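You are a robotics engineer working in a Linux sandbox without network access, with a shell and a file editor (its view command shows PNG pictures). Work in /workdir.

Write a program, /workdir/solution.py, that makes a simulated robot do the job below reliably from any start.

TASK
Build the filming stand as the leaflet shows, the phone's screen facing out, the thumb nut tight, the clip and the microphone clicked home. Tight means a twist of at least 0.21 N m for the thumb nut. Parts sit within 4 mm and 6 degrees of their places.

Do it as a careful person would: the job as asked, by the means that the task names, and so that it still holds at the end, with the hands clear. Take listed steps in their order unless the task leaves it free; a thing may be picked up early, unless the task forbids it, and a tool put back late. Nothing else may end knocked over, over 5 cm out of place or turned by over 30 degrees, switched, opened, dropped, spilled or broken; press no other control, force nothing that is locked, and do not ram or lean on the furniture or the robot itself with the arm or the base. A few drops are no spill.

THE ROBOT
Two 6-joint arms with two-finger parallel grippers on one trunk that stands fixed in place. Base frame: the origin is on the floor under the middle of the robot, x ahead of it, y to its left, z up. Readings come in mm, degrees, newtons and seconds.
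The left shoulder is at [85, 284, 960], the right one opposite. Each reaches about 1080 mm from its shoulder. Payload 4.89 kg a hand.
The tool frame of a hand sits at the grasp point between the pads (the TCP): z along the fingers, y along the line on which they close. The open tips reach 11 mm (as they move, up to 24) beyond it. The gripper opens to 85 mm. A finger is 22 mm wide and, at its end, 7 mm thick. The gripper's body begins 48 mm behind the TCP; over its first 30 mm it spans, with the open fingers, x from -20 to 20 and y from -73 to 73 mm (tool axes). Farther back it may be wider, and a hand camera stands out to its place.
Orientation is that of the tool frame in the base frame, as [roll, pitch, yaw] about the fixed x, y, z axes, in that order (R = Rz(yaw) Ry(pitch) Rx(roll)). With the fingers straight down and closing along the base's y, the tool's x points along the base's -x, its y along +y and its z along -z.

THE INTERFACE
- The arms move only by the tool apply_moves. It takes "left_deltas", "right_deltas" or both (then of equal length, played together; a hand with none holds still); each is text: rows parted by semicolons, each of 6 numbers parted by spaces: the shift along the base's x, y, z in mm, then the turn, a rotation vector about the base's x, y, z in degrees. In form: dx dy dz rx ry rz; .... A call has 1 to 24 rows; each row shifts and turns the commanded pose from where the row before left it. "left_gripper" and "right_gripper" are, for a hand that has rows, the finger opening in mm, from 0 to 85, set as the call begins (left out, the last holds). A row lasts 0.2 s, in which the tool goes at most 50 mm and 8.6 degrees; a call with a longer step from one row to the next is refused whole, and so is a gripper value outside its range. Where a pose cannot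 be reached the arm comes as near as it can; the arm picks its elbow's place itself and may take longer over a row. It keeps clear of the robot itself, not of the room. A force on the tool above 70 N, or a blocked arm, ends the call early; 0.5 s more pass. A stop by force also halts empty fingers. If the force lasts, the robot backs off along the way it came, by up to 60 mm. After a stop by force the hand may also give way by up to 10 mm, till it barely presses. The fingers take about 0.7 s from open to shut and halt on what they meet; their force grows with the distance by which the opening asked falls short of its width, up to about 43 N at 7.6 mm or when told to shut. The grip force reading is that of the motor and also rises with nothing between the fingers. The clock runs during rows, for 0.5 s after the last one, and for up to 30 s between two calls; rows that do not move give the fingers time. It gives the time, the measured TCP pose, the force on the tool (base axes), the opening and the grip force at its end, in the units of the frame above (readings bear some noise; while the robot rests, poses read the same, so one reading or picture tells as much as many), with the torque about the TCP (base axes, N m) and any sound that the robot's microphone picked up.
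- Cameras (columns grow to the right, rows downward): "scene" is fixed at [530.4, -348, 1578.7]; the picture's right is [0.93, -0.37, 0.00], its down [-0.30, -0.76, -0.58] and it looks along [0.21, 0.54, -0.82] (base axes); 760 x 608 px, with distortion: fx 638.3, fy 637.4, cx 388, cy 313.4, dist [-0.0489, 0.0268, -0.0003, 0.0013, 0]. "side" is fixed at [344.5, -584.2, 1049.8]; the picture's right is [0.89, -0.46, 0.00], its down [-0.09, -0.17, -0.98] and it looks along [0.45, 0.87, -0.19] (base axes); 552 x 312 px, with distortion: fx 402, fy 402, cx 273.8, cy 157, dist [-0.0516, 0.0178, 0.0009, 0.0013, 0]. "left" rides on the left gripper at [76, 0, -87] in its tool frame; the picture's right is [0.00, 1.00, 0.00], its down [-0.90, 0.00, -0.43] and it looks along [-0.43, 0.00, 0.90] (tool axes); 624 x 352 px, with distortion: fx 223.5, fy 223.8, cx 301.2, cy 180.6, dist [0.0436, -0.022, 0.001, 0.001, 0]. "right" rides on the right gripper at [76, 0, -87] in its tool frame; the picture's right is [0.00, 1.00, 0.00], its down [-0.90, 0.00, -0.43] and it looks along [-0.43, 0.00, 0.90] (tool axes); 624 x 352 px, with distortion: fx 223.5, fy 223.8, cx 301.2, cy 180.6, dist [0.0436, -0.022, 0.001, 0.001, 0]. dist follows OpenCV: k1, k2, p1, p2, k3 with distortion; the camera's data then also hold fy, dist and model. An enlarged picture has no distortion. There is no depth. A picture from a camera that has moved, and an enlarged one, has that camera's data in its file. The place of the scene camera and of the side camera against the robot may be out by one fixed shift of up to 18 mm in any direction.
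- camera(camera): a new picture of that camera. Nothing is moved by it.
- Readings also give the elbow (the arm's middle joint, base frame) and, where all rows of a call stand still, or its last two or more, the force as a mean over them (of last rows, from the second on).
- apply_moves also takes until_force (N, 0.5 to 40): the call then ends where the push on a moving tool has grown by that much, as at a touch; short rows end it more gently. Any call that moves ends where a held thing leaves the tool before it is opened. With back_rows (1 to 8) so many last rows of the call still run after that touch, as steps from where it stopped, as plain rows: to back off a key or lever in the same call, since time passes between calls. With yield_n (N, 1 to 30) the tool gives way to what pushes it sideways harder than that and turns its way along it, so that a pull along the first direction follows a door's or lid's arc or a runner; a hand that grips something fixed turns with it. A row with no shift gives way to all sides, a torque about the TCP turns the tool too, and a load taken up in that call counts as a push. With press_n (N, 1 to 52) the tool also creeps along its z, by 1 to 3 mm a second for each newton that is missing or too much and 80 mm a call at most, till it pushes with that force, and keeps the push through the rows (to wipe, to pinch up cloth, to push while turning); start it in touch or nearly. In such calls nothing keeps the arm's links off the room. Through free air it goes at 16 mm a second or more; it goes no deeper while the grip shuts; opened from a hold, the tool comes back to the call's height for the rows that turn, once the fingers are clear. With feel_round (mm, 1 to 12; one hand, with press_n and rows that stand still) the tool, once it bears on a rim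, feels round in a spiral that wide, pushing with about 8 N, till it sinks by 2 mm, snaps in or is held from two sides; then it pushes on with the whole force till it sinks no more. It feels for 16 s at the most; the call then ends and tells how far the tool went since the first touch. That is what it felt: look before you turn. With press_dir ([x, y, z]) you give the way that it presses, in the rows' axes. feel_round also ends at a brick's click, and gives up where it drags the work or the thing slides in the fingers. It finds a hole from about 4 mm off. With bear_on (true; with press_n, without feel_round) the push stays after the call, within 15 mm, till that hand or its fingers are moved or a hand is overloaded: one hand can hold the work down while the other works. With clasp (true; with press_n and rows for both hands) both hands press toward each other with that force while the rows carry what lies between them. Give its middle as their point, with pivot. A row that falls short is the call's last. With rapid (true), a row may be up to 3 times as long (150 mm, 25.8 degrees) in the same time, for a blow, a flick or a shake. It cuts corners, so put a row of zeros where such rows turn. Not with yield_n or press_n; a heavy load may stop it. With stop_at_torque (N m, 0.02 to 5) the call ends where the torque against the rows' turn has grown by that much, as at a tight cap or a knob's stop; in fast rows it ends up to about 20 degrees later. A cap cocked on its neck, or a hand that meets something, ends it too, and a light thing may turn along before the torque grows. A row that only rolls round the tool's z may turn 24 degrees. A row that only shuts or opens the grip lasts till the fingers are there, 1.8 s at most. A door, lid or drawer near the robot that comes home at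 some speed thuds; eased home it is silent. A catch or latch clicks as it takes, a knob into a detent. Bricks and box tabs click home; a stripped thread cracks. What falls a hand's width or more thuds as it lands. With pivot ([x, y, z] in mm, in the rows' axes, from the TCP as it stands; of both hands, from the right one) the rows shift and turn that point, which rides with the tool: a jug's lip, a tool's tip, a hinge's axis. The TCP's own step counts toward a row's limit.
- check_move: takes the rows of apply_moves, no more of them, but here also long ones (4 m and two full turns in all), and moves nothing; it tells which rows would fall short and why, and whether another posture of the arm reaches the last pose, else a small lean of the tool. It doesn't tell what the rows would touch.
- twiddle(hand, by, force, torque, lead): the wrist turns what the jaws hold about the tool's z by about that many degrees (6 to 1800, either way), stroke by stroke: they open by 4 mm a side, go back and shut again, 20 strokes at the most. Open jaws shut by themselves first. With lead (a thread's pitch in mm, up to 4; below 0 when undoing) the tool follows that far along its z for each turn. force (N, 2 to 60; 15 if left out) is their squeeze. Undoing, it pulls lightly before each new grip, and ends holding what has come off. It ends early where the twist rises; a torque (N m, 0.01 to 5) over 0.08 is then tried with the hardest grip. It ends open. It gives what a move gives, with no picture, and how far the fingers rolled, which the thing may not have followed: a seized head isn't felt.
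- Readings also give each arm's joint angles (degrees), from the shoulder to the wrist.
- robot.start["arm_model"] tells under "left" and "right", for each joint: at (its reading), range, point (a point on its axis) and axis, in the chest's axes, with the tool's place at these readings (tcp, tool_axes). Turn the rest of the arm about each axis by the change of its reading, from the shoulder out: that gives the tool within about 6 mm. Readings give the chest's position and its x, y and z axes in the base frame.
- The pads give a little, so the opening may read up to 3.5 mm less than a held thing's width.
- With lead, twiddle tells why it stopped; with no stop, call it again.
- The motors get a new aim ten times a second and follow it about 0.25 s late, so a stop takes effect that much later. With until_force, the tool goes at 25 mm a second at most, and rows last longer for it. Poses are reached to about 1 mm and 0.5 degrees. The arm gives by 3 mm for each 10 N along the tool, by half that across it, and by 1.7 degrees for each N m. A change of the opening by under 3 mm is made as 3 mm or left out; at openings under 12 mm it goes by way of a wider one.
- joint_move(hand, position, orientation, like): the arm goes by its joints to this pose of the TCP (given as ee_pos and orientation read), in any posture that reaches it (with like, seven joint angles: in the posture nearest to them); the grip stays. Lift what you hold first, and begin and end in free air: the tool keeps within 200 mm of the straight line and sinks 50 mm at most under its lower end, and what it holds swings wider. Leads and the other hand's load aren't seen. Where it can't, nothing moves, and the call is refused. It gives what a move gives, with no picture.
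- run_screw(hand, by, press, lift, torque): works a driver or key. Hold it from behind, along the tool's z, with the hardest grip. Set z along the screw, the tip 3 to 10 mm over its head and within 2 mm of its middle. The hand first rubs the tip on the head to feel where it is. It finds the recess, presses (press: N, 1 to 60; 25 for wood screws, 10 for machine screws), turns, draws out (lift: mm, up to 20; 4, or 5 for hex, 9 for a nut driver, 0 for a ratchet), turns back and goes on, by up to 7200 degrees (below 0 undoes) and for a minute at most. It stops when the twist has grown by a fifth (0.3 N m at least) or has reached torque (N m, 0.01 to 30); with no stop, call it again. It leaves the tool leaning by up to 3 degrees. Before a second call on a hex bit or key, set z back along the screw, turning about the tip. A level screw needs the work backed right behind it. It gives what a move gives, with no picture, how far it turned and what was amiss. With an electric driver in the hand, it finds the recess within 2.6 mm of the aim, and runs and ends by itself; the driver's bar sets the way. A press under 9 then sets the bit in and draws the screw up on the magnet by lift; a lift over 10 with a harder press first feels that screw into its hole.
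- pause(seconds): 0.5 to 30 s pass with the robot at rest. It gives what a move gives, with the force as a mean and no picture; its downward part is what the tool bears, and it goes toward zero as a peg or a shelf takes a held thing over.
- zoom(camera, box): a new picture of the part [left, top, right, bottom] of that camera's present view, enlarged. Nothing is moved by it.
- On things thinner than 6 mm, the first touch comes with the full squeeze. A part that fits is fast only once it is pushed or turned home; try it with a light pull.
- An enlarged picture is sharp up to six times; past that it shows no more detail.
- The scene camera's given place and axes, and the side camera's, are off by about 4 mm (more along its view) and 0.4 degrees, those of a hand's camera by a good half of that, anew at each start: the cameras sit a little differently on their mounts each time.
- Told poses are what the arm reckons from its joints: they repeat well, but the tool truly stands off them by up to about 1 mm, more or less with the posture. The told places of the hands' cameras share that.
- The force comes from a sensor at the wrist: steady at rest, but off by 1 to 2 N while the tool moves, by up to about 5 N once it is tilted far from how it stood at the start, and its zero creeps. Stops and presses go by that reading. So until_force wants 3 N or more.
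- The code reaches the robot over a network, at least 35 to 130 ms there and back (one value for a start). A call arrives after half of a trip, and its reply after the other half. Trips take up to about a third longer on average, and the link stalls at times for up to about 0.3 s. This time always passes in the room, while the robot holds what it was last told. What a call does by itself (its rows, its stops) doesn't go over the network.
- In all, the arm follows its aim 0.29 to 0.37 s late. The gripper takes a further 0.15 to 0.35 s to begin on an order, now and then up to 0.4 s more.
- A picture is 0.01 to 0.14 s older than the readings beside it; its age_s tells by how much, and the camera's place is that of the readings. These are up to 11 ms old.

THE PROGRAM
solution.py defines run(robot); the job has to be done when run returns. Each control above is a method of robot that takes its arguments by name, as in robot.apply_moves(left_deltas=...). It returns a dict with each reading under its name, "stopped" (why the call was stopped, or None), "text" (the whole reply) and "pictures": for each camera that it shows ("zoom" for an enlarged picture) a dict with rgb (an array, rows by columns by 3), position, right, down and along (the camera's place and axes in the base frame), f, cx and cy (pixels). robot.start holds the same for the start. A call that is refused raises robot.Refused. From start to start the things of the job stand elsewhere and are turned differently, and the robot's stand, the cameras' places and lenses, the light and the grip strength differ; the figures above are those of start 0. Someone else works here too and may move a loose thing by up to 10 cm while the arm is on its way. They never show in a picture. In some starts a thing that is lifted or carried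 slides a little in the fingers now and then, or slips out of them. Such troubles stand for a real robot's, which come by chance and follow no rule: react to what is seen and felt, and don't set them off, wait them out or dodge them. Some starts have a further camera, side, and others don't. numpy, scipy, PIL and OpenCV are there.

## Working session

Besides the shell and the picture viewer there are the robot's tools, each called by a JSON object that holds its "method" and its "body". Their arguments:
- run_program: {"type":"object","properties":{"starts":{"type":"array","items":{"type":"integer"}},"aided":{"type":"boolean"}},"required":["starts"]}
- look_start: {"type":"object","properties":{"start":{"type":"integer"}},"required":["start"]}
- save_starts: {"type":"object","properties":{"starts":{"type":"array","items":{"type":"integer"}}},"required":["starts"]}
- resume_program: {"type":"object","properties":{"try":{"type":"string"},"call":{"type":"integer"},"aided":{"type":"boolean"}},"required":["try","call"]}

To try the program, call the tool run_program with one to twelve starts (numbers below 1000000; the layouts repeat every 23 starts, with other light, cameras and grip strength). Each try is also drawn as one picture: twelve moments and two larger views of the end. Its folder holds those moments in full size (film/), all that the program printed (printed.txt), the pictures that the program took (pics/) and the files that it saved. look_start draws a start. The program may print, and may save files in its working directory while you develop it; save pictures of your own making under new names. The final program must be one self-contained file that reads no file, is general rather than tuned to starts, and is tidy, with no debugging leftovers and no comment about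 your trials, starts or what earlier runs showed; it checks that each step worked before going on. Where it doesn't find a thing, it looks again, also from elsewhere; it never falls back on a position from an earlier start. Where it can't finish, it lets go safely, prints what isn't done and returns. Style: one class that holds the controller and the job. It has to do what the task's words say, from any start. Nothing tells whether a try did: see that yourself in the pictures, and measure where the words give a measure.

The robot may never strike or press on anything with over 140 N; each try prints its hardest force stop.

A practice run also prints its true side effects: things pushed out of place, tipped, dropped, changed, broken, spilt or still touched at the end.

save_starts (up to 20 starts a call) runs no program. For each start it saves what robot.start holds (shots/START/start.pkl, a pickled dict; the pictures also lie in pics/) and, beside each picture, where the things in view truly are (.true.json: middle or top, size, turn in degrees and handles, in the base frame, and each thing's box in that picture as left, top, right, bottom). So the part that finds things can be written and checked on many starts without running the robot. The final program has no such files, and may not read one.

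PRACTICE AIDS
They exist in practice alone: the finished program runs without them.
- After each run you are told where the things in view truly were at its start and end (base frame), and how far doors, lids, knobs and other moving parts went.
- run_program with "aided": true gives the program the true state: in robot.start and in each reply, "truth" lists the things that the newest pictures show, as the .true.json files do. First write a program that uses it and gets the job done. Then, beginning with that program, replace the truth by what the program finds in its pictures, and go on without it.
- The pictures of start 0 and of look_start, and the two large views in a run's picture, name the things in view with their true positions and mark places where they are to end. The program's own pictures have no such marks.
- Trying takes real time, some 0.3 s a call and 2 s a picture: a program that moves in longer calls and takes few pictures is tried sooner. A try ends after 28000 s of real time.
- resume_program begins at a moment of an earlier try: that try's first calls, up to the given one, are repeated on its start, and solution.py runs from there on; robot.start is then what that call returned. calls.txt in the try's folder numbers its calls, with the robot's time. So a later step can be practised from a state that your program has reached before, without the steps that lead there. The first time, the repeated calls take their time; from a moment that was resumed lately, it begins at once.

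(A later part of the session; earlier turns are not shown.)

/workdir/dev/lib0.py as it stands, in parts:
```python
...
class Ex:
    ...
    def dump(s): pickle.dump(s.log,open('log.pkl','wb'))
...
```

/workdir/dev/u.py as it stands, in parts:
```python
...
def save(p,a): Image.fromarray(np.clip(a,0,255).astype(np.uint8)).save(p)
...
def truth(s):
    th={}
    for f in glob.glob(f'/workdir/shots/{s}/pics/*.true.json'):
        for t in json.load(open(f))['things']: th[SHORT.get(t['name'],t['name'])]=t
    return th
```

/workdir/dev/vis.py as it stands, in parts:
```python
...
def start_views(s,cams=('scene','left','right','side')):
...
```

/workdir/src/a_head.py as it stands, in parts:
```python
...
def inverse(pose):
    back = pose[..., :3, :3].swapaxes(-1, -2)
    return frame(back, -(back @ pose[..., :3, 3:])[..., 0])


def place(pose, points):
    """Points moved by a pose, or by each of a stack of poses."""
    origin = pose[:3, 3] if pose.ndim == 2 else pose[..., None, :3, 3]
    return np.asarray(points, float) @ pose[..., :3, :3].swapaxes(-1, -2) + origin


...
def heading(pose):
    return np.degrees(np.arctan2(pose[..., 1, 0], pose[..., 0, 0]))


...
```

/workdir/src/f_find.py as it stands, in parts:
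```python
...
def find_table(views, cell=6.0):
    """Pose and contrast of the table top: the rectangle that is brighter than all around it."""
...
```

```bash
cd /workdir; cat src/d_fit.py src/e_arm.py src/f_find.py
```

```text
# ---------------------------------------------------------------- fitting models to pictures

def make_view(picture, camera, centres=np.zeros((0, 3)), radii=np.zeros(0)):
    """A picture with the pose of its camera and the depth at which the robot's balls cover it."""
    rgb = picture['rgb']
    view = SimpleNamespace(
        rgb=rgb, tone=cv2.GaussianBlur(rgb.astype(np.float32), (0, 0), 0.8), camera=camera,
        f=picture['f'], centre=np.array([picture['cx'], picture['cy']]), size=np.array(rgb.shape[1::-1]),
        cover=np.full(rgb.shape[:2], 1e6, np.float32), blockers=[], maps={})
    rays, angles = centres - camera[:3, 3], np.radians(np.arange(0, 360, 30))[:, None]
    across = unit(np.cross(rays, camera[:3, 1] + 0.01))[:, None]
    rims = np.cos(angles) * across + np.sin(angles) * np.cross(unit(rays)[:, None], across)
    pixels, depths = project(view, centres[:, None] + 1.05 * radii[:, None, None] * rims)
    for i in np.argsort(-depths.mean(1)):
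        if np.linalg.norm(rays[i]) > radii[i] and depths[i].max() > 20:
            corners = cv2.convexHull(pixels[i].clip(-3e4, 3e4).round().astype(np.int32))
            cv2.fillConvexPoly(view.cover, corners, float(depths[i].mean()))
    return view


def project(view, points):
    """Pixels and depths of points given in the robot's frame."""
    local = place(inverse(view.camera), points)
    depth = np.maximum(local[..., 2], 1.0)
    return view.centre + view.f * local[..., :2] / depth[..., None], depth


def sample(image, pixels):
    """Values of an image at the nearest pixels."""
    return image[(pixels[..., 1] + 0.5).clip(0, image.shape[0] - 1).astype(int),
                 (pixels[..., 0] + 0.5).clip(0, image.shape[1] - 1).astype(int)]


def in_sight(view, points):
    """Which points lie in the picture, hidden neither by the robot nor by known things."""
    pixels, depth = project(view, points)
    seen = ((pixels > 3) & (pixels < view.size - 4)).all(-1) & (depth < sample(view.cover, pixels))
    for shape, pose in view.blockers:
        back = inverse(pose)
        seen[seen] = ~hidden(shape, place(back, points[seen]), place(back, view.camera[:3, 3]), -0.3)
    return seen


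def edge_candidates(shape, pose, view, reach):
    """The picture's edges within reach (mm) of each visible sample of the model's edges."""
    eye = view.camera[:3, 3]
    index = visible(shape, place(inverse(pose), eye))
    points = place(pose, shape.point[index])
    pixels, depth = project(view, points)
    along = project(view, points + shape.tangent[index] @ pose[:3, :3].T)[0] - pixels
    keep = in_sight(view, points) & (np.linalg.norm(along, axis=1) > 0.25 * view.f / depth)
    if keep.sum() < 5:
        return None
    index, pixels, along, scale = index[keep], pixels[keep], unit(along[keep]), view.f / depth[keep]
    normal = along[:, ::-1] * [1, -1]
    half = int(np.clip(reach * np.median(scale), 3, 45)) + 2
    steps = np.arange(-half, half + 1)
    profile = 0
    for aside in (-2, 0, 2):
        grid = ((pixels + aside * along)[:, None] + steps[:, None] * normal[:, None]).astype(np.float32)
        profile += cv2.remap(view.tone, grid[..., 0], grid[..., 1], cv2.INTER_CUBIC,
                             borderMode=cv2.BORDER_REPLICATE) / 3
    slope = np.sqrt(((profile[:, 2:] - profile[:, :-2]) ** 2).mean(2)) / 2
    before, here, after = slope[:, :-2], slope[:, 1:-1], slope[:, 2:]
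    contrast = here / (profile[:, 2:-2].mean(2) + 25)
    peaks = np.where((here > before) & (here >= after), contrast, 0)
    offset = steps[2:-2] + 0.5 * (before - after) / np.minimum(before - 2 * here + after, -1e-9)
    best = np.argsort(-peaks, axis=1)[:, :6]
    peaks, offset = np.take_along_axis(peaks, best, 1), np.take_along_axis(offset, best, 1)
    floor = 0.008 + 2.0 * np.percentile(contrast, 25)
    strength = peaks ** 3 / (peaks ** 3 + floor ** 3) * (peaks / peaks[:, :1].clip(1e-6)) ** 0.3
    return SimpleNamespace(view=view, index=index, normal=normal, scale=scale, strength=strength,
                           found=(pixels * normal).sum(1)[:, None] + offset.clip(-half, half))


def edge_pull(shape, pose, match, blur):
    """Per sample: gap to its edge (mm), its weight and the way (camera frame) that closes it."""
    view = match.view
    local = place(inverse(view.camera) @ pose, shape.point[match.index])
    flat = local[:, :2] / local[:, 2:]
    gaps = (match.found - ((view.centre + view.f * flat) * match.normal).sum(1)[:, None])
    gaps /= match.scale[:, None]
    blur = np.maximum(blur, 0.7 / match.scale[:, None])
    likely = match.strength * np.exp(-0.5 * (gaps / blur) ** 2)
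    total = likely.sum(1)
    way = np.c_[match.normal, -(match.normal * flat).sum(1)]
    return SimpleNamespace(gap=(likely * gaps).sum(1) / (total + 1e-9), local=local, way=way,
                           weight=shape.weight[match.index] * total / (total + 0.25),
                           support=likely.max(1), length=shape.weight[match.index])


def fit(shape, views, pose, spread, reach=2.5, pivot=None, mount_spread=None):
    """Refines a pose until the model's edges lie on those in the views.

    spread: how far the given pose may be off, as shifts along and turns about the axes of
    the frame pivot (by default the robot's axes at the part's middle). With mount_spread
    one common error of the views' camera is fitted too.
    """
    pivot = shift(*place(pose, shape.middle)) if pivot is None else pivot
    told = [view.camera for view in views]
    prior = np.r_[spread, np.full(6, 1e-4) if mount_spread is None else mount_spread] ** -2.0
    state, fitted, support, normal = np.zeros(12), pose, 0.0, np.diag(prior)
    for span in (reach, min(reach, 1.2)):
        matches = [m for m in (edge_candidates(shape, fitted, v, span + 0.5) for v in views) if m]
        if not matches:
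            break
        for blur in np.geomspace(span / 2, 0.2, 9):
            normal, pull, supports, lengths = np.diag(prior), -prior * state, [], []
            for match in matches:
                edge = edge_pull(shape, fitted, match, blur)
                to_pivot = inverse(pivot) @ match.view.camera
                way = edge.way @ to_pivot[:3, :3].T
                slope = np.c_[way, np.radians(np.cross(place(to_pivot, edge.local) - state[:3], way)),
                              -edge.way, -np.radians(np.cross(edge.local, edge.way))]
                weight = edge.weight * min(1, 40 / edge.length.sum()) / 0.15 ** 2
                normal += slope.T @ (slope * weight[:, None])
                pull += slope.T @ (weight * edge.gap)
                supports.append(edge.support)
                lengths.append(edge.length)
            state += np.linalg.solve(normal, pull)
            fitted = pivot @ from_twist(state[:6]) @ inverse(pivot) @ pose
            support = np.average(np.concatenate(supports), weights=np.concatenate(lengths))
            for view, camera in zip(views, told):
                view.camera = camera @ from_twist(state[6:])
    for view, camera in zip(views, told):
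        view.camera = camera
    return SimpleNamespace(pose=fitted, support=support, change=state[:6], mount=from_twist(state[6:]),
                           doubt=np.sqrt(np.diag(np.linalg.inv(normal)))[:6])



# ---------------------------------------------------------------- the arms
# The right arm is described; the left one is its mirror image.

HANDS = ('left', 'right')
SIDE = {'left': np.diag([1.0, -1, 1, 1]), 'right': np.eye(4)}
ARM_FOOT = np.array([60.0, -420, 960])
JOINT_RANGE = np.array([[-150, -60, 14, -55, 22, -168], [150, 100, 152, 262, 158, 168]])
FLANGE = frame([[-1, 0, 0], [0, 0, 1], [0, 1, 0]], (0, 0, 0))
DOWN = turn('y', 180)
HAND_CAMERA = frame(np.c_[(0, 1, 0), (-0.9026, 0, -0.4305), (-0.4305, 0, 0.9026)], (76, 0, -87))


def link_frames(joints):
    """Frames of the right arm's upper arm, forearm, two wrist links and tool."""
    q = np.moveaxis(np.asarray(joints, float), -1, 0)
    upper = shift(*ARM_FOOT) @ turn('z', q[0]) @ turn('y', q[1])
    fore = upper @ shift(z=425) @ turn('y', q[2])
    wrist = fore @ shift(0, 134, 392) @ turn('y', -q[3])
    neck = wrist @ shift(100) @ turn('x', -q[4]) @ FLANGE
    return upper, fore, wrist, neck, neck @ turn('z', q[5]) @ shift(z=242)


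def tool_pose(hand, joints):
    return SIDE[hand] @ link_frames(joints)[-1] @ SIDE[hand]


def joints_for(hand, poses):
    """Joint angles of the elbow-up posture; NaN where a pose is out of the arm's range."""
    poses = SIDE[hand] @ poses @ SIDE[hand]
    wrist = poses[..., :3, 3] - 242 * poses[..., :3, 2] - ARM_FOOT
    radius = np.hypot(wrist[..., 0], wrist[..., 1])
    pan = np.degrees(np.arctan2(wrist[..., 1], wrist[..., 0]) - np.arcsin(134 / radius.clip(135)))
    local = turn('z', -pan) @ poses
    yaw = np.degrees(np.arccos(local[..., 1, 2].clip(-1, 1)))
    pitch = np.degrees(np.arctan2(-local[..., 0, 2], -local[..., 2, 2]))
    roll = heading(inverse(turn('y', pitch) @ turn('x', -yaw) @ FLANGE) @ local)
    out = np.sqrt((radius ** 2 - 134 ** 2).clip(0)) - 100 * np.cos(np.radians(pitch))
    up = wrist[..., 2] + 100 * np.sin(np.radians(pitch))
    bend = np.arccos(((out ** 2 + up ** 2 - 425 ** 2 - 392 ** 2) / (2 * 425 * 392)).clip(-1, 1))
    lift = np.degrees(np.arctan2(out, up) - np.arctan2(392 * np.sin(bend), 425 + 392 * np.cos(bend)))
    joints = np.stack([pan, lift, np.degrees(bend), lift + np.degrees(bend) - pitch, yaw, roll], -1)
    valid = ((joints > JOINT_RANGE[0]) & (joints < JOINT_RANGE[1])).all(-1) & (radius > 200)
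    return np.where(valid[..., None], joints, np.nan)


def beads(start, end, radius, count):
    """Rows of (x, y, z, radius): balls along a line."""
    return np.c_[np.linspace(start, end, count), np.full(count, radius)]


LINK_BALLS = (
    np.vstack([beads((0, 0, 0), (0, 160, 0), 66, 3), beads((0, 138, 70), (0, 138, 360), 52, 6),
               beads((0, 160, 425), (0, -5, 425), 66, 4)]),
    np.vstack([beads((0, 7, 70), (0, 7, 340), 46, 6), beads((0, -24, 392), (0, 70, 392), 45, 4)]),
    beads((-28, 0, 0), (50, 0, 0), 45, 3),
    beads((0, 0, -26), (0, 0, 130), 42, 7))


def tip_reach(width):
    """How far the fingertips reach beyond the tool's origin at an opening."""
    return 24.2 - 57.3 + np.sqrt(57.3 ** 2 - (width / 2 - 5.5) ** 2)


def hand_balls(width):
    """Balls that fill the fingers, their links and the camera, in the tool's frame."""
    y, tip = width / 2, tip_reach(width)
    knuckle = (55 + 7 * width / 85, -63 - 24 * width / 85)
    finger = [beads((-7.6, y + 3.5, tip - 3.5), (7.6, y + 3.5, tip - 3.5), 3.5, 4),
              beads((-6, y + 10, tip - 10), (6, y + 10, tip - 10), 4, 3)]
    for x in (-1, 1):
        finger += [beads((7.6 * x, y + 3.5, tip - 11), (7.6 * x, y + 3.5, tip - 34), 3.5, 4),
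                   beads((4 * x, y + 7.5, tip - 19), (4 * x, y + 7.5, tip - 31), 7, 2),
                   beads((6 * x, y + 15, tip - 46), (6 * x, y + 25, tip - 50), 8, 2),
                   beads((4 * x, y + 27, tip - 60), (4 * x, *knuckle), 9, 3),
                   beads((12 * x, y + 7.7, tip - 44), (12 * x, 13, -77), 7.5, 5)]
    finger = np.vstack(finger)
    return np.vstack([finger, finger * [1, -1, 1, 1], beads((0, -24, -76), (0, 24, -76), 21, 2),
                      beads((0, -10, -64), (0, 10, -64), 17, 2), beads((-42, -7, -95), (-42, 7, -95), 20, 2),
                      [[52, 0, -110, 12], [80, 0, -96, 24]]])


def arm_balls(hand, joints, tool_balls):
    """Centres (per posture) and radii of the balls of a whole arm, the tool's coming last."""
    groups = (*LINK_BALLS, tool_balls * [1, SIDE[hand][1, 1], 1, 1])
    centres = [place(link, balls[:, :3]) for link, balls in zip(link_frames(joints), groups)]
    return np.concatenate(centres, -2) * np.diag(SIDE[hand])[:3], np.vstack(groups)[:, 3]


# ---------------------------------------------------------------- finding things

TABLE_HEIGHT = 740.0


def grid(xs, ys, z=0.0):
    return np.stack(np.broadcast_arrays(xs[None, :], ys[:, None], z), -1)


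def find_table(views, cell=6.0):
    """Pose and contrast of the table top: the rectangle that is brighter than all around it."""
    axis = np.arange(-2100, 2100, cell)
    points = grid(axis, axis, TABLE_HEIGHT)
    slopes = np.zeros((len(axis), len(axis), 2), np.float32)
    for view in views:
        light = np.log(sample(view.tone.min(2), project(view, points)[0]) + 20)
        seen = cv2.erode(in_sight(view, points).astype(np.uint8), np.ones((7, 7)))
        slope = np.stack(np.gradient(cv2.GaussianBlur(light, (0, 0), 1.5))[::-1], -1)
        slopes += seen[..., None] * slope / (np.linalg.norm(slope, axis=-1, keepdims=True) + 0.05)
    length, depth = (SHAPES['table'].corners.max(0)[:2] / cell).round().astype(int)
    middle, best = len(axis) / 2, (0.0, None)
    for angle in np.arange(-180, 0, 1.0):
        warp = cv2.getRotationMatrix2D((middle, middle), angle, 1)
        turned = cv2.warpAffine(slopes, warp, slopes.shape[:2]) @ warp[:, :2].T.astype(np.float32)
        ends = cv2.boxFilter(turned[..., 0], -1, (1, 2 * depth), normalize=False)
        sides = cv2.boxFilter(turned[..., 1], -1, (2 * length, 1), normalize=False)
        score = (np.roll(ends, length, 1) - np.roll(ends, -length, 1)
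                 + np.roll(sides, depth, 0) - np.roll(sides, -depth, 0))
        row, column = np.unravel_index(score.argmax(), score.shape)
        if score.max() > best[0]:
            best = score.max(), turn('z', angle) @ shift(axis[column], axis[row], TABLE_HEIGHT)
    return best[1], best[0] / (4 * (length + depth))
```

```bash
cd /workdir; cat dev/vis.py dev/mech.py dev/u.py dev/mont.py; cat solution.py
```

```text
import sys; sys.path.insert(0,'/workdir/dev')
import glob, pickle, numpy as np, cv2
from u import save, truth, SHORT
from mont import mont
np.set_printoptions(precision=2,suppress=True,linewidth=170)
for _f in sorted(glob.glob('/workdir/src/[a-y]_*.py')):
    exec(compile(open(_f).read(),_f,'exec'))
def told(z): return frame(np.c_[z['right'],z['down'],z['along']],z['position'])
def toolof(z,h=None):
    h=h or z['cam'];r=z['read']
    return frame(Rotation.from_euler('xyz',r[h+'_orientation'],degrees=True).as_matrix(),r[h+'_ee_pos'])
def tpose(t): return shift(*t['centre'][:2],t['foot_top_z'][0])@turn('z',t['yaw'])
def draw(view,shape,pose,up=2,im=None,col=(0,255,0),gain=1.0,crop=False):
    if im is None: im=cv2.resize((255*(view.rgb/255.)**gain).astype(np.uint8),None,fx=up,fy=up,interpolation=cv2.INTER_CUBIC)
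    i=visible(shape,place(inverse(pose),view.camera[:3,3]))
    P=place(pose,shape.point[i]);eye=view.camera[:3,3];keep=np.ones(len(P),bool)
    for o,w in view.blockers: keep&=~hidden(o,place(inverse(w),P),place(inverse(w),eye),-0.3)
    uv=(project(view,P[keep])[0]+0.5)*up-0.5
    for u in uv.clip(-1e4,1e4): cv2.circle(im,tuple((u*16).astype(int)),12,col,-1,cv2.LINE_AA,4)
    if crop and len(uv):
        a=(uv.min(0)-15).clip(0).astype(int);b=(uv.max(0)+15).astype(int);im=im[a[1]:b[1],a[0]:b[0]]
    return im
def pack(ims,W=1900):
    rows=[[]];w=0
    for i in ims:
        if w+i.shape[1]>W and rows[-1]: rows.append([]);w=0
        rows[-1].append(i);w+=i.shape[1]
    H=sum(max(i.shape[0] for i in r) for r in rows);o=np.zeros((H,max(sum(i.shape[1] for i in r) for r in rows),3),np.uint8);y=0
    for r in rows:
        x=0
        for i in r: o[y:y+i.shape[0],x:x+i.shape[1]]=i;x+=i.shape[1]
        y+=max(i.shape[0] for i in r)
    return o
def start_views(s,cams=('scene','left','right','side')):
    st=pickle.load(open(f'/workdir/shots/{s}/start.pkl','rb'));B=[arm_balls(h,joints_for(h,toolof({'read':st},h)),hand_balls(85)) for h in HANDS];out=[]
    for c in cams:
        if c not in st['pictures']: continue
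        p=dict(st['pictures'][c]);K=np.array([[p['f'],0,p['cx']],[0,p['fy'],p['cy']],[0,0,1]]);K2=K.copy();K2[1,1]=p['f']
        p['rgb']=cv2.undistort(p['rgb'],K,np.array(p['dist']),None,K2)
        out.append(make_view(p,told(p),np.vstack([b[0] for b in B]),np.r_[B[0][1],B[1][1]]))
    return out
import sys; sys.path.insert(0,'/workdir/dev')
from vis import *
import lib0
from lib0 import Ex, ik, DOWN
Kn=frame(np.c_[[0,1,0],[-.9026,0,-.4305],[-.4305,0,.9026]],[76,0,-87])
X=from_twist(np.array([1.6,0.8,1.3,-.19,.18,.2]))
ST=pickle.load(open('/workdir/shots/2/start.pkl','rb'))
D4=frame(DOWN,[0,0,0])
SEAT={'bank':('base',shift(0,-36,16)),'pole':('base',shift(0,30,16)),'bar':('pole',shift(0,-24.6,119.9)),'nut':('bar',shift(0,24.6,11.9)),
'cradle':('bar',shift(0,-23.4,11.9)),'phone':('cradle',shift(0,0,23.4)),'clip':('cradle',shift(0,4,94.5)),'light':('bar',shift(114,25.2,11.9)),
'battery':('light',shift(0,14.1,21.1)),'filter':('light',shift(0,-20.1,21.1)),'mic':('bar',shift(-114,24.6,11.9)),'foam':('mic',shift(0,0,54))}
def tip(w): return 24-(57.15-np.sqrt(57.15**2-(w/2-5)**2))*13/14
def fingers(w):
    t=tip(w);return model(*[block(23,9,t-40,t+.5,y=s*(w/2+4)) for s in(1,-1)],*[block(28,30,-70,t-38,y=s*(w/2+12)) for s in(1,-1)],spacing=50)
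class Mech(Ex):
    def __init__(s,robot):
        super().__init__(robot); s.h='right'; s.P={}; s.pics=[]
    def go(s,h,T,**kw):
        s.cmd[h]=s.pose(h);return super().go(h,T,**kw)
    def align(s,T):
        h=s.h
        for k in range(5):
            p=s.pose(h);d=T[:3,3]-p[:3,3]
            if np.hypot(*d[:2])<0.35: break
            s.cmd[h]=p;s.rows(h,[shift(*d*.6)@p]*2)
        print('   aligned',k,s.pose(h)[:3,3]-T[:3,3])
    def down(s,d,step=5,**kw):
        h=s.h;s.cmd[h]=s.pose(h);n=int(np.ceil(abs(d)/step));r=s.rows(h,[shift(0,0,-d*i/n)@s.cmd[h] for i in range(1,n+1)],**kw);s.say(r);return r
    def say(s,r):
        keep=[l for l in r['text'].split('\n') if not l.startswith(('left_','right_','time','chest','truth','right joints','hardest','stops so','stopped in row'))]
        if keep: print('   >>',' | '.join(keep)[:400])
    def camT(s,h): return s.pose(h)@Kn@X
    def zoom(s,pts,tag,margin=1.15):
        c=s.h;p=ST['pictures'][c];H,W=p['rgb'].shape[:2];C=s.camT(c)
        q=(np.array(pts)-C[:3,3])@C[:3,:3]; x=q[:,:2]/q[:,2:]; r2=(x*x).sum(1,keepdims=True)
        uv=x*(1+p['dist'][0]*r2+p['dist'][1]*r2*r2)*p['f']+[p['cx'],p['cy']]
        lo,hi=uv.min(0),uv.max(0);m=(lo+hi)/2;k=min(max(((hi-lo)*margin/[W,H]).max(),1/6),1)
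        half=np.array([W,H])*k/2;m=np.clip(m,half,[W,H]-half)
        r=s.upd(s.robot.zoom(camera=c,box=[float(round(v,1)) for v in np.r_[m-half,m+half].clip(0,[W,H,W,H])]))
        z=dict(r['pictures']['zoom']);z['tag']=tag;z['cam']=c;z['read']={k:v for k,v in s.r.items() if k not in('pictures','truth','text','arm_model')};z['truth']=dict(s.truth)
        s.log.append(z);v=make_view(z,C);v.blockers=[(fingers(s.r[c+'_width']),s.pose(c))];return v
    def prior(s,n):
        t=s.truth[n];P=tpose(t)
        if n=='mic' and t['tilt']>45: P=shift(*t['centre'])@turn('z',t['yaw'])@turn('y',95)@shift(0,0,-42)
        return P
    def others(s,*skip): return [(SHAPES[m],s.P.get(m,s.prior(m))) for m in SHAPES if m not in skip and m in s.truth]
    def measure(s,n,P=None,spread=(2,2,.1,.05,.05,2),extra=[],skip=()):
        P=s.prior(n) if P is None else P
        v=s.zoom(place(P,SHAPES[n].corners),n);v.blockers+=s.others(n,*skip)+extra
        r=fit(SHAPES[n],[v],P,spread,reach=2.5);print('  see',n,'sup %.2f'%r.support,r.change,'doubt',r.doubt,flush=True)
        s.pics.append(draw(v,SHAPES[n],r.pose,up=1));s.P[n]=r.pose;return r.pose
    def inhand(s,n,G):
        T=s.pose(s.h);P=T@inverse(G);v=s.zoom(place(P,SHAPES[n].corners),n+' held')
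        r=fit(SHAPES[n],[v],P,(2,.4,2,.3,3,.5),reach=2.5,pivot=T);print('  held',n,'sup %.2f'%r.support,r.change,'doubt',r.doubt,flush=True)
        s.pics.append(draw(v,SHAPES[n],r.pose,up=1));return inverse(r.pose)@T
    def force(s,tag):
        r=s.upd(s.robot.pause(seconds=0.6));h=s.h
        print('  ',tag,'z %.1f'%r[h+'_ee_pos'][2],'F',np.array(r[h+'_mean force']),'M',np.array(r[h+'_ft_torque']),'w',r[h+'_width'],r[h+'_finger_force'],flush=True);return np.array(r[h+'_mean force'])
    def pick(s,n,Gs,wo,wc,target,spread=(2,2,.1,.05,.05,2)):
        h=s.h;print('PICK',n,s.r['time']);P=s.prior(n)
        ok=[(max(abs(ik(h,P@G)[5]),abs(ik(h,target@G)[5])),i) for i,G in enumerate(Gs) if ik(h,P@G) is not None and ik(h,target@G) is not None]
        G=Gs[min(ok)[1]]
        up=tip(0)+SHAPES[n].corners[:,2].max()-G[2,3]+25 if lean(P)<45 else 70
        s.via(h,P@G@shift(0,0,-up),z=1060);s.grip(h,wo,4);P=s.measure(n,spread=spread)
        s.go(h,P@G@shift(0,0,-up));s.go(h,P@G,step=15);s.align(P@G);f0=s.force('down');s.grip(h,wc,7);s.force('shut')
        s.go(h,shift(0,0,40)@s.cmd[h],step=10);f1=s.force('lifted');print('   weight',f0-f1)
        del s.P[n];return G
    def put(s,n,G,engage,parent=None,seat=None,extra=3,uf=10,look=None):
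        h=s.h
        if parent is None: parent,seat=SEAT[n]
        Pp=s.P.get(parent,s.prior(parent))
        s.via(h,shift(0,0,engage+12)@Pp@seat@G,z=1080);s.force('hover');G=s.inhand(n,G)
        Pp=s.measure(parent,Pp,spread=(2,2,.3,.1,.1,2),extra=[(SHAPES[n],s.pose(h)@inverse(G))],skip=(n,))
        T=Pp@seat@G;s.go(h,shift(0,0,engage+3)@T);s.align(shift(0,0,engage+3)@T);s.force('above')
        r=s.down(engage+3+extra,until_force=uf);s.force('in');print('   off seat',s.pose(h)[:3,3]-T[:3,3])
        s.P[n]=Pp@seat;return G,T
    def press(s,T,fmax,n=25,step=1.0):
        for k in range(n):
            r=s.down(step);h=s.h;F=s.r[h+'_wrist_force'];print('    p %.1f F %s M %s'%(s.pose(h)[2,3]-T[2,3],np.array(F),np.array(s.r[h+'_ft_torque'])))
            if F[2]>fmax: break
    def free(s,w,up=60):
        s.grip(s.h,w,5);s.force('open');s.go(s.h,s.pose(s.h)@shift(0,0,-up),step=20)
    def target(s,n):
        p,seat=SEAT[n];return s.P.get(p,s.prior(p))@seat
    def shot(s,n,tag): s.zoom(place(s.P.get(n,s.prior(n)),SHAPES[n].corners),tag,1.6);s.pics.append(s.log[-1]['rgb'])
    def done(s): s.cam(s.h);s.cam('scene');s.dump();save('fits.png',pack(s.pics)) if s.pics else 0
def top(x,y,ztip,w,across,tilt=0):
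    return [shift(x,y,ztip+tip(w))@turn('z',a+(90 if across=='x' else 0))@D4 for a in(0,180)]
import json, numpy as np, cv2, pickle, glob, os
from PIL import Image
def load(p):
    p=p.replace('.png','').replace('.json','')
    d=json.load(open(p+'.json')); d['rgb']=np.array(Image.open(p+'.png').convert('RGB'))
    for k in('position','right','down','along'): d[k]=np.array(d[k],float)
    return d
def proj(c,P):
    P=np.asarray(P,float); q=P-c['position']
    z=q@c['along']; x=q@c['right']/z; y=q@c['down']/z
    if c.get('dist') is not None:
        k1,k2,p1,p2,k3=c['dist']; r2=x*x+y*y; s=1+k1*r2+k2*r2*r2+k3*r2**3
        x,y=x*s+2*p1*x*y+p2*(r2+2*x*x), y*s+p1*(r2+2*y*y)+2*p2*x*y
    return np.stack([c['f']*x+c['cx'], c.get('fy',c['f'])*y+c['cy']],-1)
def ray(c,uv):
    uv=np.asarray(uv,float)
    x=(uv[...,0]-c['cx'])/c['f']; y=(uv[...,1]-c['cy'])/c.get('fy',c['f'])
    if c.get('dist') is not None:
        k1,k2,p1,p2,k3=c['dist']; x0,y0=x,y
        for _ in range(10):
            r2=x*x+y*y; s=1+k1*r2+k2*r2*r2+k3*r2**3
            x,y=(x0-2*p1*x*y-p2*(r2+2*x*x))/s,(y0-p1*(r2+2*y*y)-2*p2*x*y)/s
    return x[...,None]*c['right']+y[...,None]*c['down']+c['along']
def atz(c,uv,z):
    d=ray(c,uv); t=(z-c['position'][2])/d[...,2]
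    return c['position']+d*t[...,None]
def tri(cs,uvs):
    A=np.zeros((3,3));b=np.zeros(3)
    for c,uv in zip(cs,uvs):
        d=ray(c,uv); d=d/np.linalg.norm(d); M=np.eye(3)-np.outer(d,d); A+=M; b+=M@c['position']
    return np.linalg.solve(A,b)
def save(p,a): Image.fromarray(np.clip(a,0,255).astype(np.uint8)).save(p)
SHORT={'filming stand base':'base','power bank':'bank','stand pole':'pole','cross bar':'bar','phone cradle':'cradle','phone':'phone','video light':'light','light battery':'battery','warm filter':'filter','foam windscreen':'foam','thumb nut':'nut','phone clip':'clip','microphone':'mic','slotted wooden rest':'rest'}
def truth(s):
    th={}
    for f in glob.glob(f'/workdir/shots/{s}/pics/*.true.json'):
        for t in json.load(open(f))['things']: th[SHORT.get(t['name'],t['name'])]=t
    return th
import sys; sys.path.insert(0,'dev')
from u import *
def mont(ims,cols,scale=1.0):
    ims=[cv2.resize(i,None,fx=scale,fy=scale,interpolation=cv2.INTER_AREA) if scale!=1 else i for i in ims]
    h=max(i.shape[0] for i in ims);w=max(i.shape[1] for i in ims)
    rows=(len(ims)+cols-1)//cols
    o=np.zeros((rows*h,cols*w,3),np.uint8)
    for k,i in enumerate(ims): o[k//cols*h:k//cols*h+i.shape[0],k%cols*w:k%cols*w+i.shape[1]]=i
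    return o
if __name__=='__main__':
    out=sys.argv[1];cols=int(sys.argv[2]);sc=float(sys.argv[3])
    save(out,mont([np.array(Image.open(p).convert('RGB')) for p in sys.argv[4:]],cols,sc))
import sys; sys.path.insert(0,'/workdir/dev')
from mech import *
def run(robot):
    e=Mech(robot); e.h='left'
    try:
        # left camera looks level toward -y at the right gripper
        C=frame(np.c_[[-1,0,0],[0,0,-1],[0,-1,0]],[560,300,1130])@turn('z',180)
        T=C@inverse(Kn);print(ik('left',T),T[:3,3]);e.go('left',T)
        for a,w in((0,85),(0,30),(-90,30),(-90,85),(-90,3),(90,30)):
            e.go('right',frame(DOWN@lib0.rz(a),[560,-127,1040]));e.grip('right',w,6);e.settle()
            e.zoom(np.array([[560,-127,1010],[560,-127,1360]]),('g',a,w),1.0)
        e.go('right',frame(DOWN,[560,-327,1040]))
        T=frame(lib0.rx(35)@DOWN,[750,540,1000]);print(ik('left',T));e.go('left',frame(DOWN,[600,300,1100]));e.go('left',T);e.grip('left',0)
        e.cam('left');e.cmd['left']=e.pose('left')
        r=e.rows('left',[shift(0,10*i,0)@e.cmd['left'] for i in range(1,19)],until_force=4);print(r['left_ee_pos'],r['left_orientation'],place(e.pose('left'),[0,0,24]))
    finally: e.done()
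```

```bash
cd /workdir; ls shots/0 shots/0/pics; python3 dev/mont.py dev/m1.png 3 0.85 shots/{0,1,2,3,4,5}/pics/*scene.png; python3 dev/mont.py dev/m2.png 3 0.85 shots/{6,7,8,9,10,11}/pics/*scene.png; python3 -c "
import sys; sys.path.insert(0,'dev')
from u import *
for k,v in truth(0).items(): print(k,{a:b for a,b in v.items() if a not in('box','name')})
"
```

```text
shots/0:
pics
start.pkl

shots/0/pics:
000_left.json
000_left.png
000_left.true.json
000_right.json
000_right.png
000_right.true.json
000_scene.json
000_scene.png
000_scene.true.json
000_side.json
000_side.png
000_side.true.json
base {'centre': [780.0, 81.0, 775.0], 'size': [160.0, 125.0, 71.0], 'yaw': 95.0, 'tilt': 0, 'foot_top_z': [740.0, 811.0]}
bank {'centre': [698.0, -100.0, 770.0], 'size': [92.0, 22.0, 60.0], 'yaw': -146.0, 'tilt': 0, 'foot_top_z': [740.0, 800.0]}
pole {'centre': [850.0, 466.0, 812.0], 'size': [40.0, 32.0, 144.0], 'yaw': 47.0, 'tilt': 0, 'foot_top_z': [740.0, 884.0]}
bar {'centre': [775.0, 233.0, 757.0], 'size': [266.0, 79.0, 34.0], 'yaw': 4.0, 'tilt': 0, 'foot_top_z': [740.0, 774.0]}
cradle {'centre': [897.0, 12.0, 794.0], 'size': [156.0, 28.0, 109.0], 'yaw': 97.0, 'tilt': 0, 'foot_top_z': [740.0, 849.0]}
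phone {'centre': [800.0, -157.0, 781.0], 'size': [147.0, 8.0, 71.0], 'yaw': -81.0, 'tilt': 0, 'foot_top_z': [746.0, 817.0]}
light {'centre': [825.0, 355.0, 777.0], 'size': [76.0, 55.0, 74.0], 'yaw': 71.0, 'tilt': 0, 'foot_top_z': [740.0, 814.0]}
battery {'centre': [672.0, 562.0, 768.0], 'size': [38.0, 20.0, 56.0], 'yaw': -156.0, 'tilt': 0, 'foot_top_z': [740.0, 796.0]}
filter {'centre': [838.0, -151.0, 777.0], 'size': [64.0, 3.0, 62.0], 'yaw': -81.0, 'tilt': 3, 'foot_top_z': [746.0, 808.0]}
foam {'centre': [663.0, 131.0, 763.0], 'size': [36.0, 36.0, 47.0], 'yaw': -74.0, 'tilt': 0, 'foot_top_z': [740.0, 787.0]}
nut {'centre': [959.0, 35.0, 748.0], 'size': [32.0, 32.0, 17.0], 'yaw': -56.0, 'tilt': 0, 'foot_top_z': [740.0, 757.0]}
clip {'centre': [671.0, 17.0, 748.0], 'size': [28.0, 27.0, 16.0], 'yaw': -40.0, 'tilt': 0, 'foot_top_z': [740.0, 756.0]}
mic {'centre': [945.0, 347.0, 752.0], 'size': [28.0, 28.0, 84.0], 'yaw': 53.0, 'tilt': 95, 'foot_top_z': [734.0, 769.0]}
cheese waffle {'centre': [714.0, -377.0, 789.0], 'corners': [[667.0, -385.0, 787.0], [761.0, -385.0, 792.0], [761.0, -369.0, 791.0], [667.0, -369.0, 787.0]], 'top_z': 837.0}
door lever {'centre': [289.0, 672.0, 1021.0], 'handles': [[258.0, 594.0, 1022.0]], 'moves': 'turns', 'axis': [0.0, -1.0, 0.0], 'pivot': [328.0, 652.0, 1020.0], 'now': -0.0, 'shut_open': [0.0, 40.0]}
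```

View /workdir/dev/m1.png

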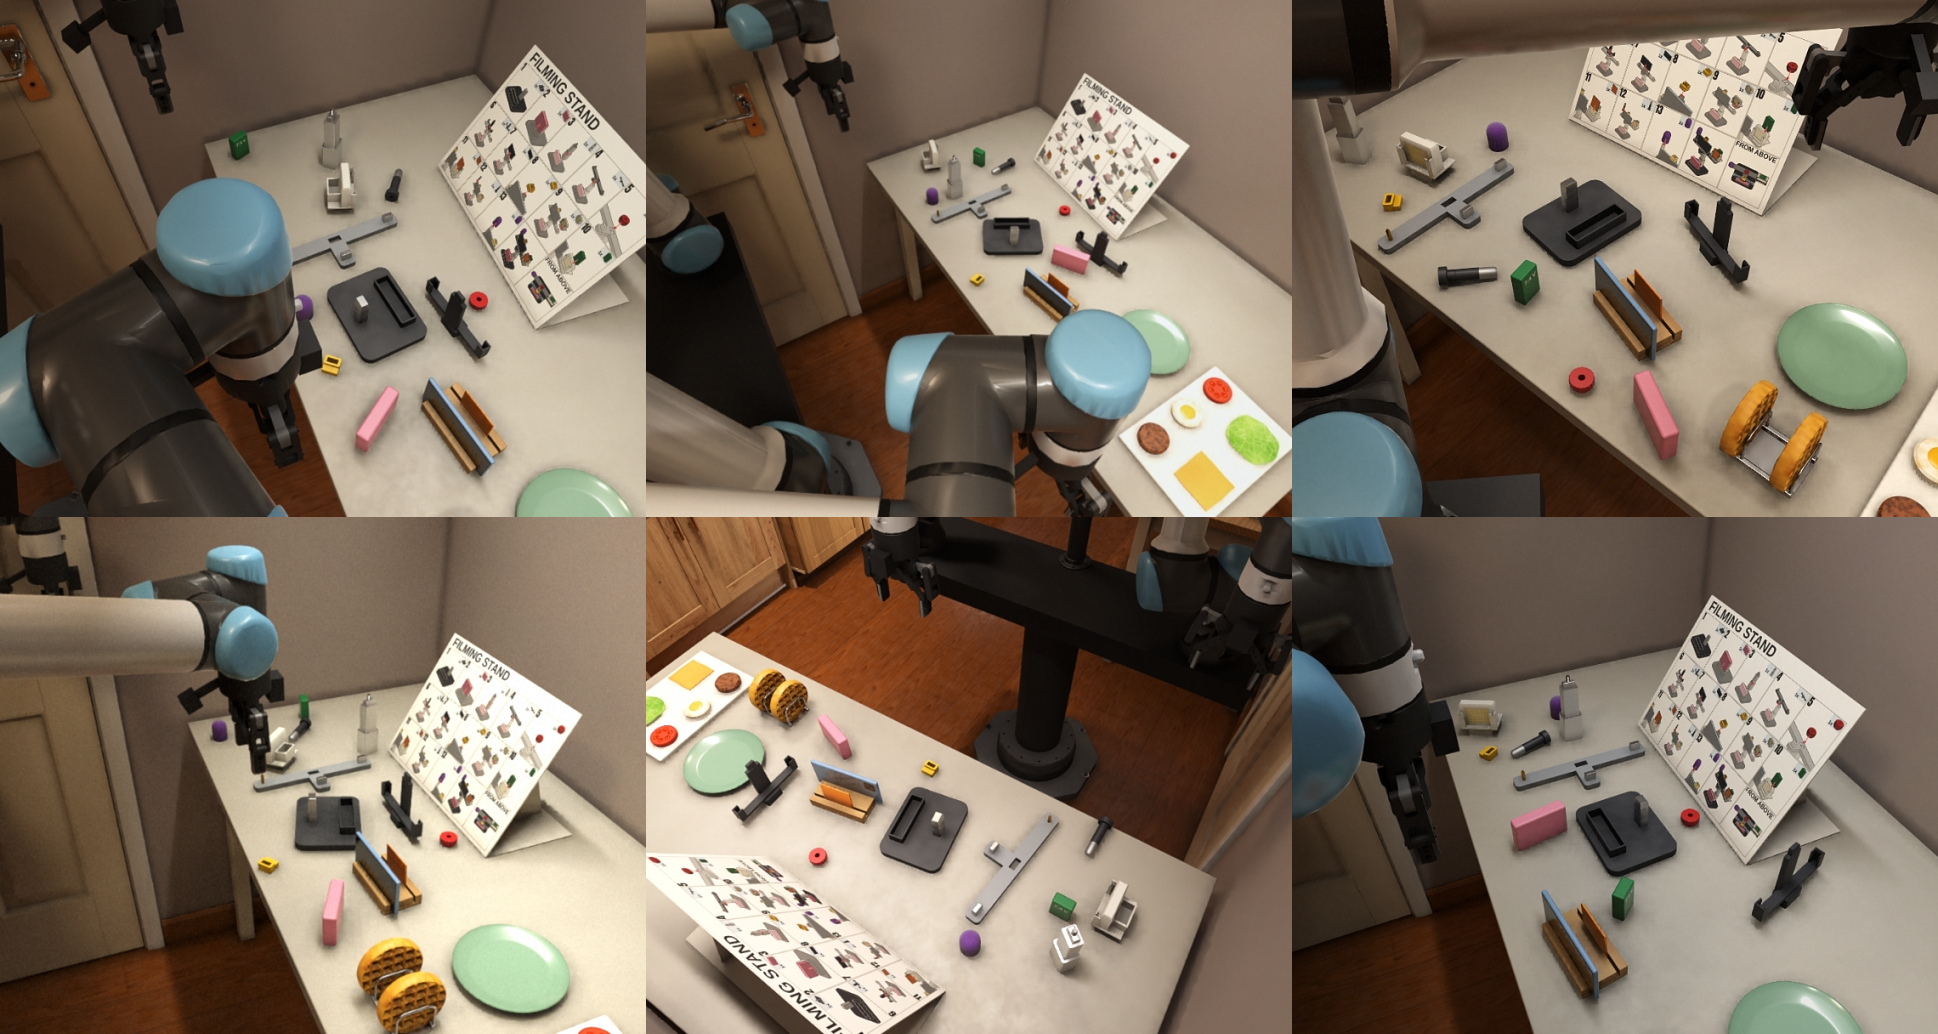

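View /workdir/dev/m2.png

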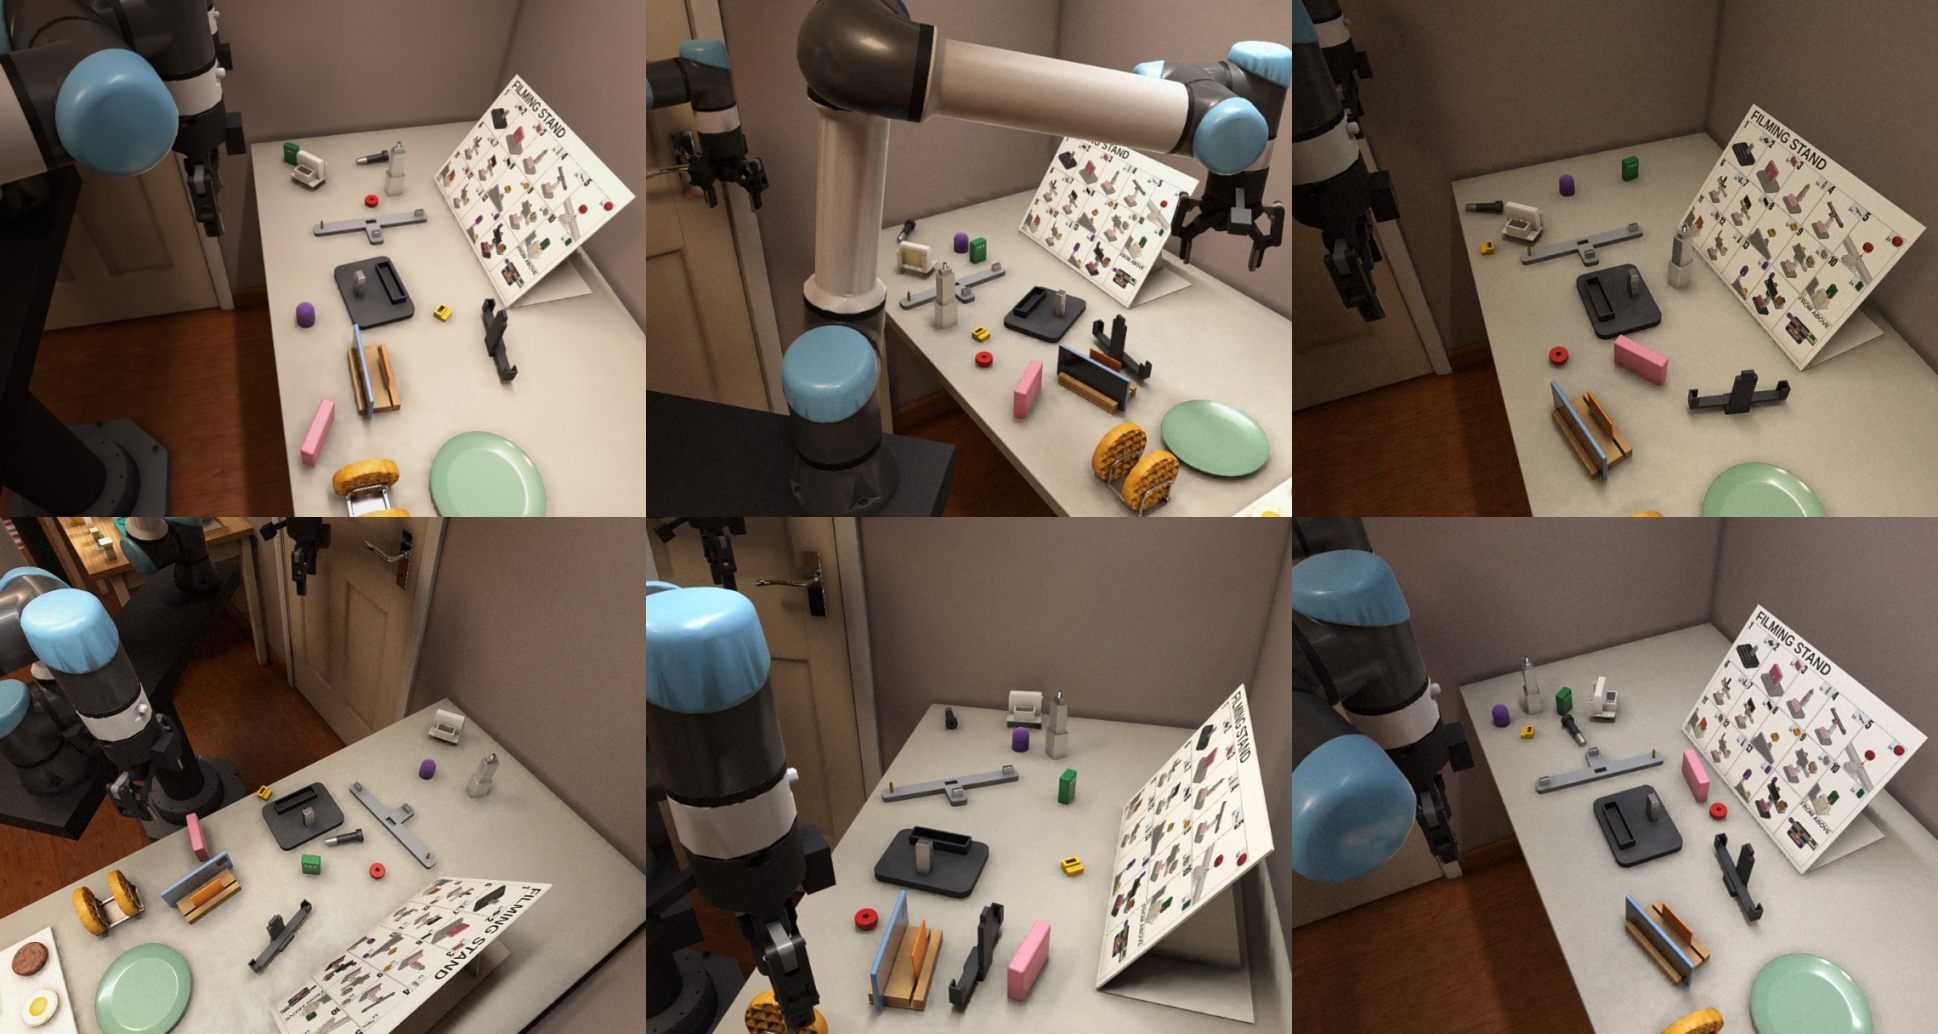

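```bash
cd /workdir; cat > dev/t2.py <<'EOF'
from vis import *
out={}
for s in range(12):
    V=start_views(s);T,c=find_table(V);out[s]=T;th=truth(s);B=inverse(T)
    print(s,'table',T[:2,3],heading(T).round(),'arms',place(B,ARM_FOOT)[:2].round(),place(B,ARM_FOOT*[1,-1,1])[:2].round(),'scene',place(B,V[0].camera[:3,3]).round(),'f',round(V[0].f),V[0].size,'hand f',round(V[1].f),V[1].size,len(V))
    print('   ',' '.join('%s(%d,%d,%d)'%(k[:6],*place(B,t['centre'])[:2],(t.get('yaw',0)-heading(T)+180)%360-180) for k,t in th.items()))
pickle.dump(out,open('/workdir/dev/tables.pkl','wb'))
EOF
cd dev; python3 t2.py; python3 -c "
from PIL import Image
i=Image.open('/workdir/dev/leaf.png');print(i.size);i.thumbnail((1800,1800));i.save('/workdir/dev/v.png')"
```

```text
0 table [960. -48.] -90.0 arms [ 372. -900.] [-468. -900.] scene [ 300. -430.  839.] f 638 [760 608] hand f 224 [624 352] 4
    base(-128,-180,-175) bank(52,-262,-56) pole(-514,-110,137) bar(-280,-185,94) cradle(-59,-63,-173) phone(109,-160,9) light(-402,-135,161) batter(-610,-288,-66) filter(103,-122,9) foam(-178,-297,16) nut(-82,-1,34) clip(-64,-289,50) mic(-394,-15,143) cheese(329,-246,90) door l(-720,-671,90)
1 table [942. -48.] -90.0 arms [ 372. -882.] [-468. -882.] scene [ 542. -675.  894.] f 528 [760 608] hand f 224 [624 352] 4
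    base(-142,-126,-121) bank(19,-59,31) pole(-382,-167,84) bar(-292,-147,90) cradle(42,23,-172) phone(85,-187,9) light(-552,-157,162) batter(-476,-25,18) filter(79,-149,9) foam(-393,-239,106) nut(-148,63,103) clip(-64,-288,-73) mic(-412,25,-85) door l(-720,-653,90) cheese(329,-228,90) sausag(459,-212,0)
2 table [ 572.76 -776.4 ] -135.0 arms [ 111. -615.] [ -483. -1209.] scene [ 406. -633.  751.] f 783 [760 608] hand f 224 [624 352] 4
    base(-135,-88,81) bank(173,-297,-29) pole(-557,-219,-150) bar(-305,-199,89) cradle(61,-9,-24) phone(45,-201,-18) light(-427,-159,9) batter(-98,-249,-81) filter(56,-164,-18) foam(-390,-34,-46) nut(63,-309,-32) clip(-404,-256,135) mic(-185,-282,50) door l(-716,-664,135) cheese(267,-239,135) green (301,-58,0)
3 table [1014.  -66.] -90.0 arms [ 354. -954.] [-486. -954.] scene [ 860. -554.  778.] f 783 [760 608] hand f 224 [624 352] 4
    base(-108,-187,159) bank(145,-276,-30) pole(-348,1,107) bar(-263,-152,91) cradle(-70,-51,-2) phone(94,-179,3) light(-367,-203,-44) batter(-563,-77,169) filter(92,-140,3) foam(-533,-300,80) nut(23,2,-91) clip(-29,-331,-142) mic(-480,-120,-46) door l(-688,-675,90) rest(93,-159,3) cheese(295,-250,90)
4 table [954. -48.] -90.0 arms [ 372. -894.] [-468. -894.] scene [-500.  211.  891.] f 609 [760 608] hand f 224 [624 352] 4
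    base(-159,-150,99) bank(123,-224,160) pole(-495,-67,-40) bar(-320,-176,84) cradle(153,-49,-90) phone(19,-142,10) light(-539,-177,91) batter(-457,-137,-180) filter(12,-104,10) foam(-353,-4,91) nut(-24,6,-170) clip(-87,-273,-180) mic(-451,-304,89) door l(-720,-665,90) cheese(263,-240,90) rest(16,-122,10)
5 table [966. -12.] -90.0 arms [ 408. -906.] [-432. -906.] scene [ 518. -384.  708.] f 656 [760 608] hand f 224 [624 352] 4
    base(-83,-118,3) bank(-132,-251,-81) pole(-383,-106,89) bar(-252,-124,91) cradle(134,56,109) phone(105,-282,8) light(-482,-270,63) batter(58,-183,132) filter(99,-244,8) foam(-465,-107,157) nut(-66,-2,-178) clip(-387,-280,-53) mic(-373,-198,-74) door l(-684,-677,90) rest(102,-262,8) cheese(299,-252,90)
6 table [966.  -6.] -90.0 arms [ 414. -906.] [-426. -906.] scene [ 514. -341.  769.] f 562 [760 608] hand f 224 [624 352] 4
    base(-58,-151,-174) bank(218,-307,-32) pole(-361,-26,93) bar(-230,-108,90) cradle(105,41,172) phone(130,-217,-2) light(-438,-225,-139) batter(-526,-257,-131) filter(132,-179,-2) foam(-17,-293,23) nut(-326,-90,-44) clip(17,-30,130) mic(-490,-49,-87) door l(-678,-677,90) rest(131,-197,-2) cheese(305,-252,90)
7 table [ 577.   -772.16] -135.0 arms [ 117. -615.] [ -477. -1209.] scene [ 774. -805.  813.] f 783 [760 608] hand f 224 [624 352] 4
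    base(-125,-75,-63) bank(67,-259,-55) pole(-215,-261,-88) bar(-293,-181,92) cradle(69,-48,175) phone(110,-154,14) light(-430,-215,34) batter(-396,-71,97) filter(101,-117,14) foam(-461,-78,25) nut(-63,-266,118) clip(-134,-229,105) mic(-601,-161,-47) door l(-710,-664,135) green (307,-58,0) cheese(273,-239,135)
8 table [1002.  -42.] -90.0 arms [ 378. -942.] [-462. -942.] scene [ 488. -330.  749.] f 620 [760 608] hand f 224 [624 352] 4
    base(-150,-100,-1) bank(9,-119,37) pole(-160,33,-68) bar(-301,-113,90) cradle(125,-1,-104) phone(100,-253,13) light(-404,-223,-131) batter(-529,72,-77) filter(91,-216,13) foam(-526,-89,36) nut(-60,-240,92) clip(-383,-305,-6) mic(-523,-288,-115) door l(-714,-663,90) rest(96,-234,13) cheese(269,-238,90)
9 table [ 721.25 -627.91] -135.0 arms [ 321. -615.] [ -273. -1209.] scene [ 90. 230. 860.] f 500 [760 608] hand f 224 [624 352] 4
    base(-120,-227,-3) bank(105,-287,-102) pole(-503,-64,160) bar(-302,-106,-84) cradle(52,-8,-161) phone(140,-191,7) light(-558,-240,-57) batter(-69,-102,-38) filter(136,-153,7) foam(-438,-169,75) nut(-182,-24,4) clip(-74,-326,-150) mic(-165,-125,-21) rest(138,-171,7) cheese(276,-239,135) door l(-706,-665,135)
10 table [ 585.48 -763.68] -135.0 arms [ 129. -615.] [ -465. -1209.] scene [661.  67. 668.] f 742 [760 608] hand f 224 [624 352] 4
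    base(-75,-174,-94) bank(110,9,166) pole(-473,-27,-144) bar(-282,-193,120) cradle(113,-56,-8) phone(140,-165,4) light(-594,-113,-84) batter(-311,12,-17) filter(137,-127,4) foam(-483,-103,46) nut(71,-230,-143) clip(-112,43,126) mic(-572,-280,-159) cheese(285,-239,135) poache(481,-128,0)
11 table [1014.  -36.] -90.0 arms [ 384. -954.] [-456. -954.] scene [ 450. -418.  798.] f 631 [760 608] hand f 224 [624 352] 4
    base(-99,-149,-3) bank(-145,-2,171) pole(-505,-217,174) bar(-276,-155,-96) cradle(83,-52,-9) phone(136,-226,15) light(-427,-75,-31) batter(-468,-155,127) filter(126,-189,15) foam(-490,-297,32) nut(-62,3,-86) clip(-427,-257,-25) mic(-383,-163,6) door l(-708,-675,90) rest(131,-207,15) cheese(275,-250,90)
(2329, 1683)
```

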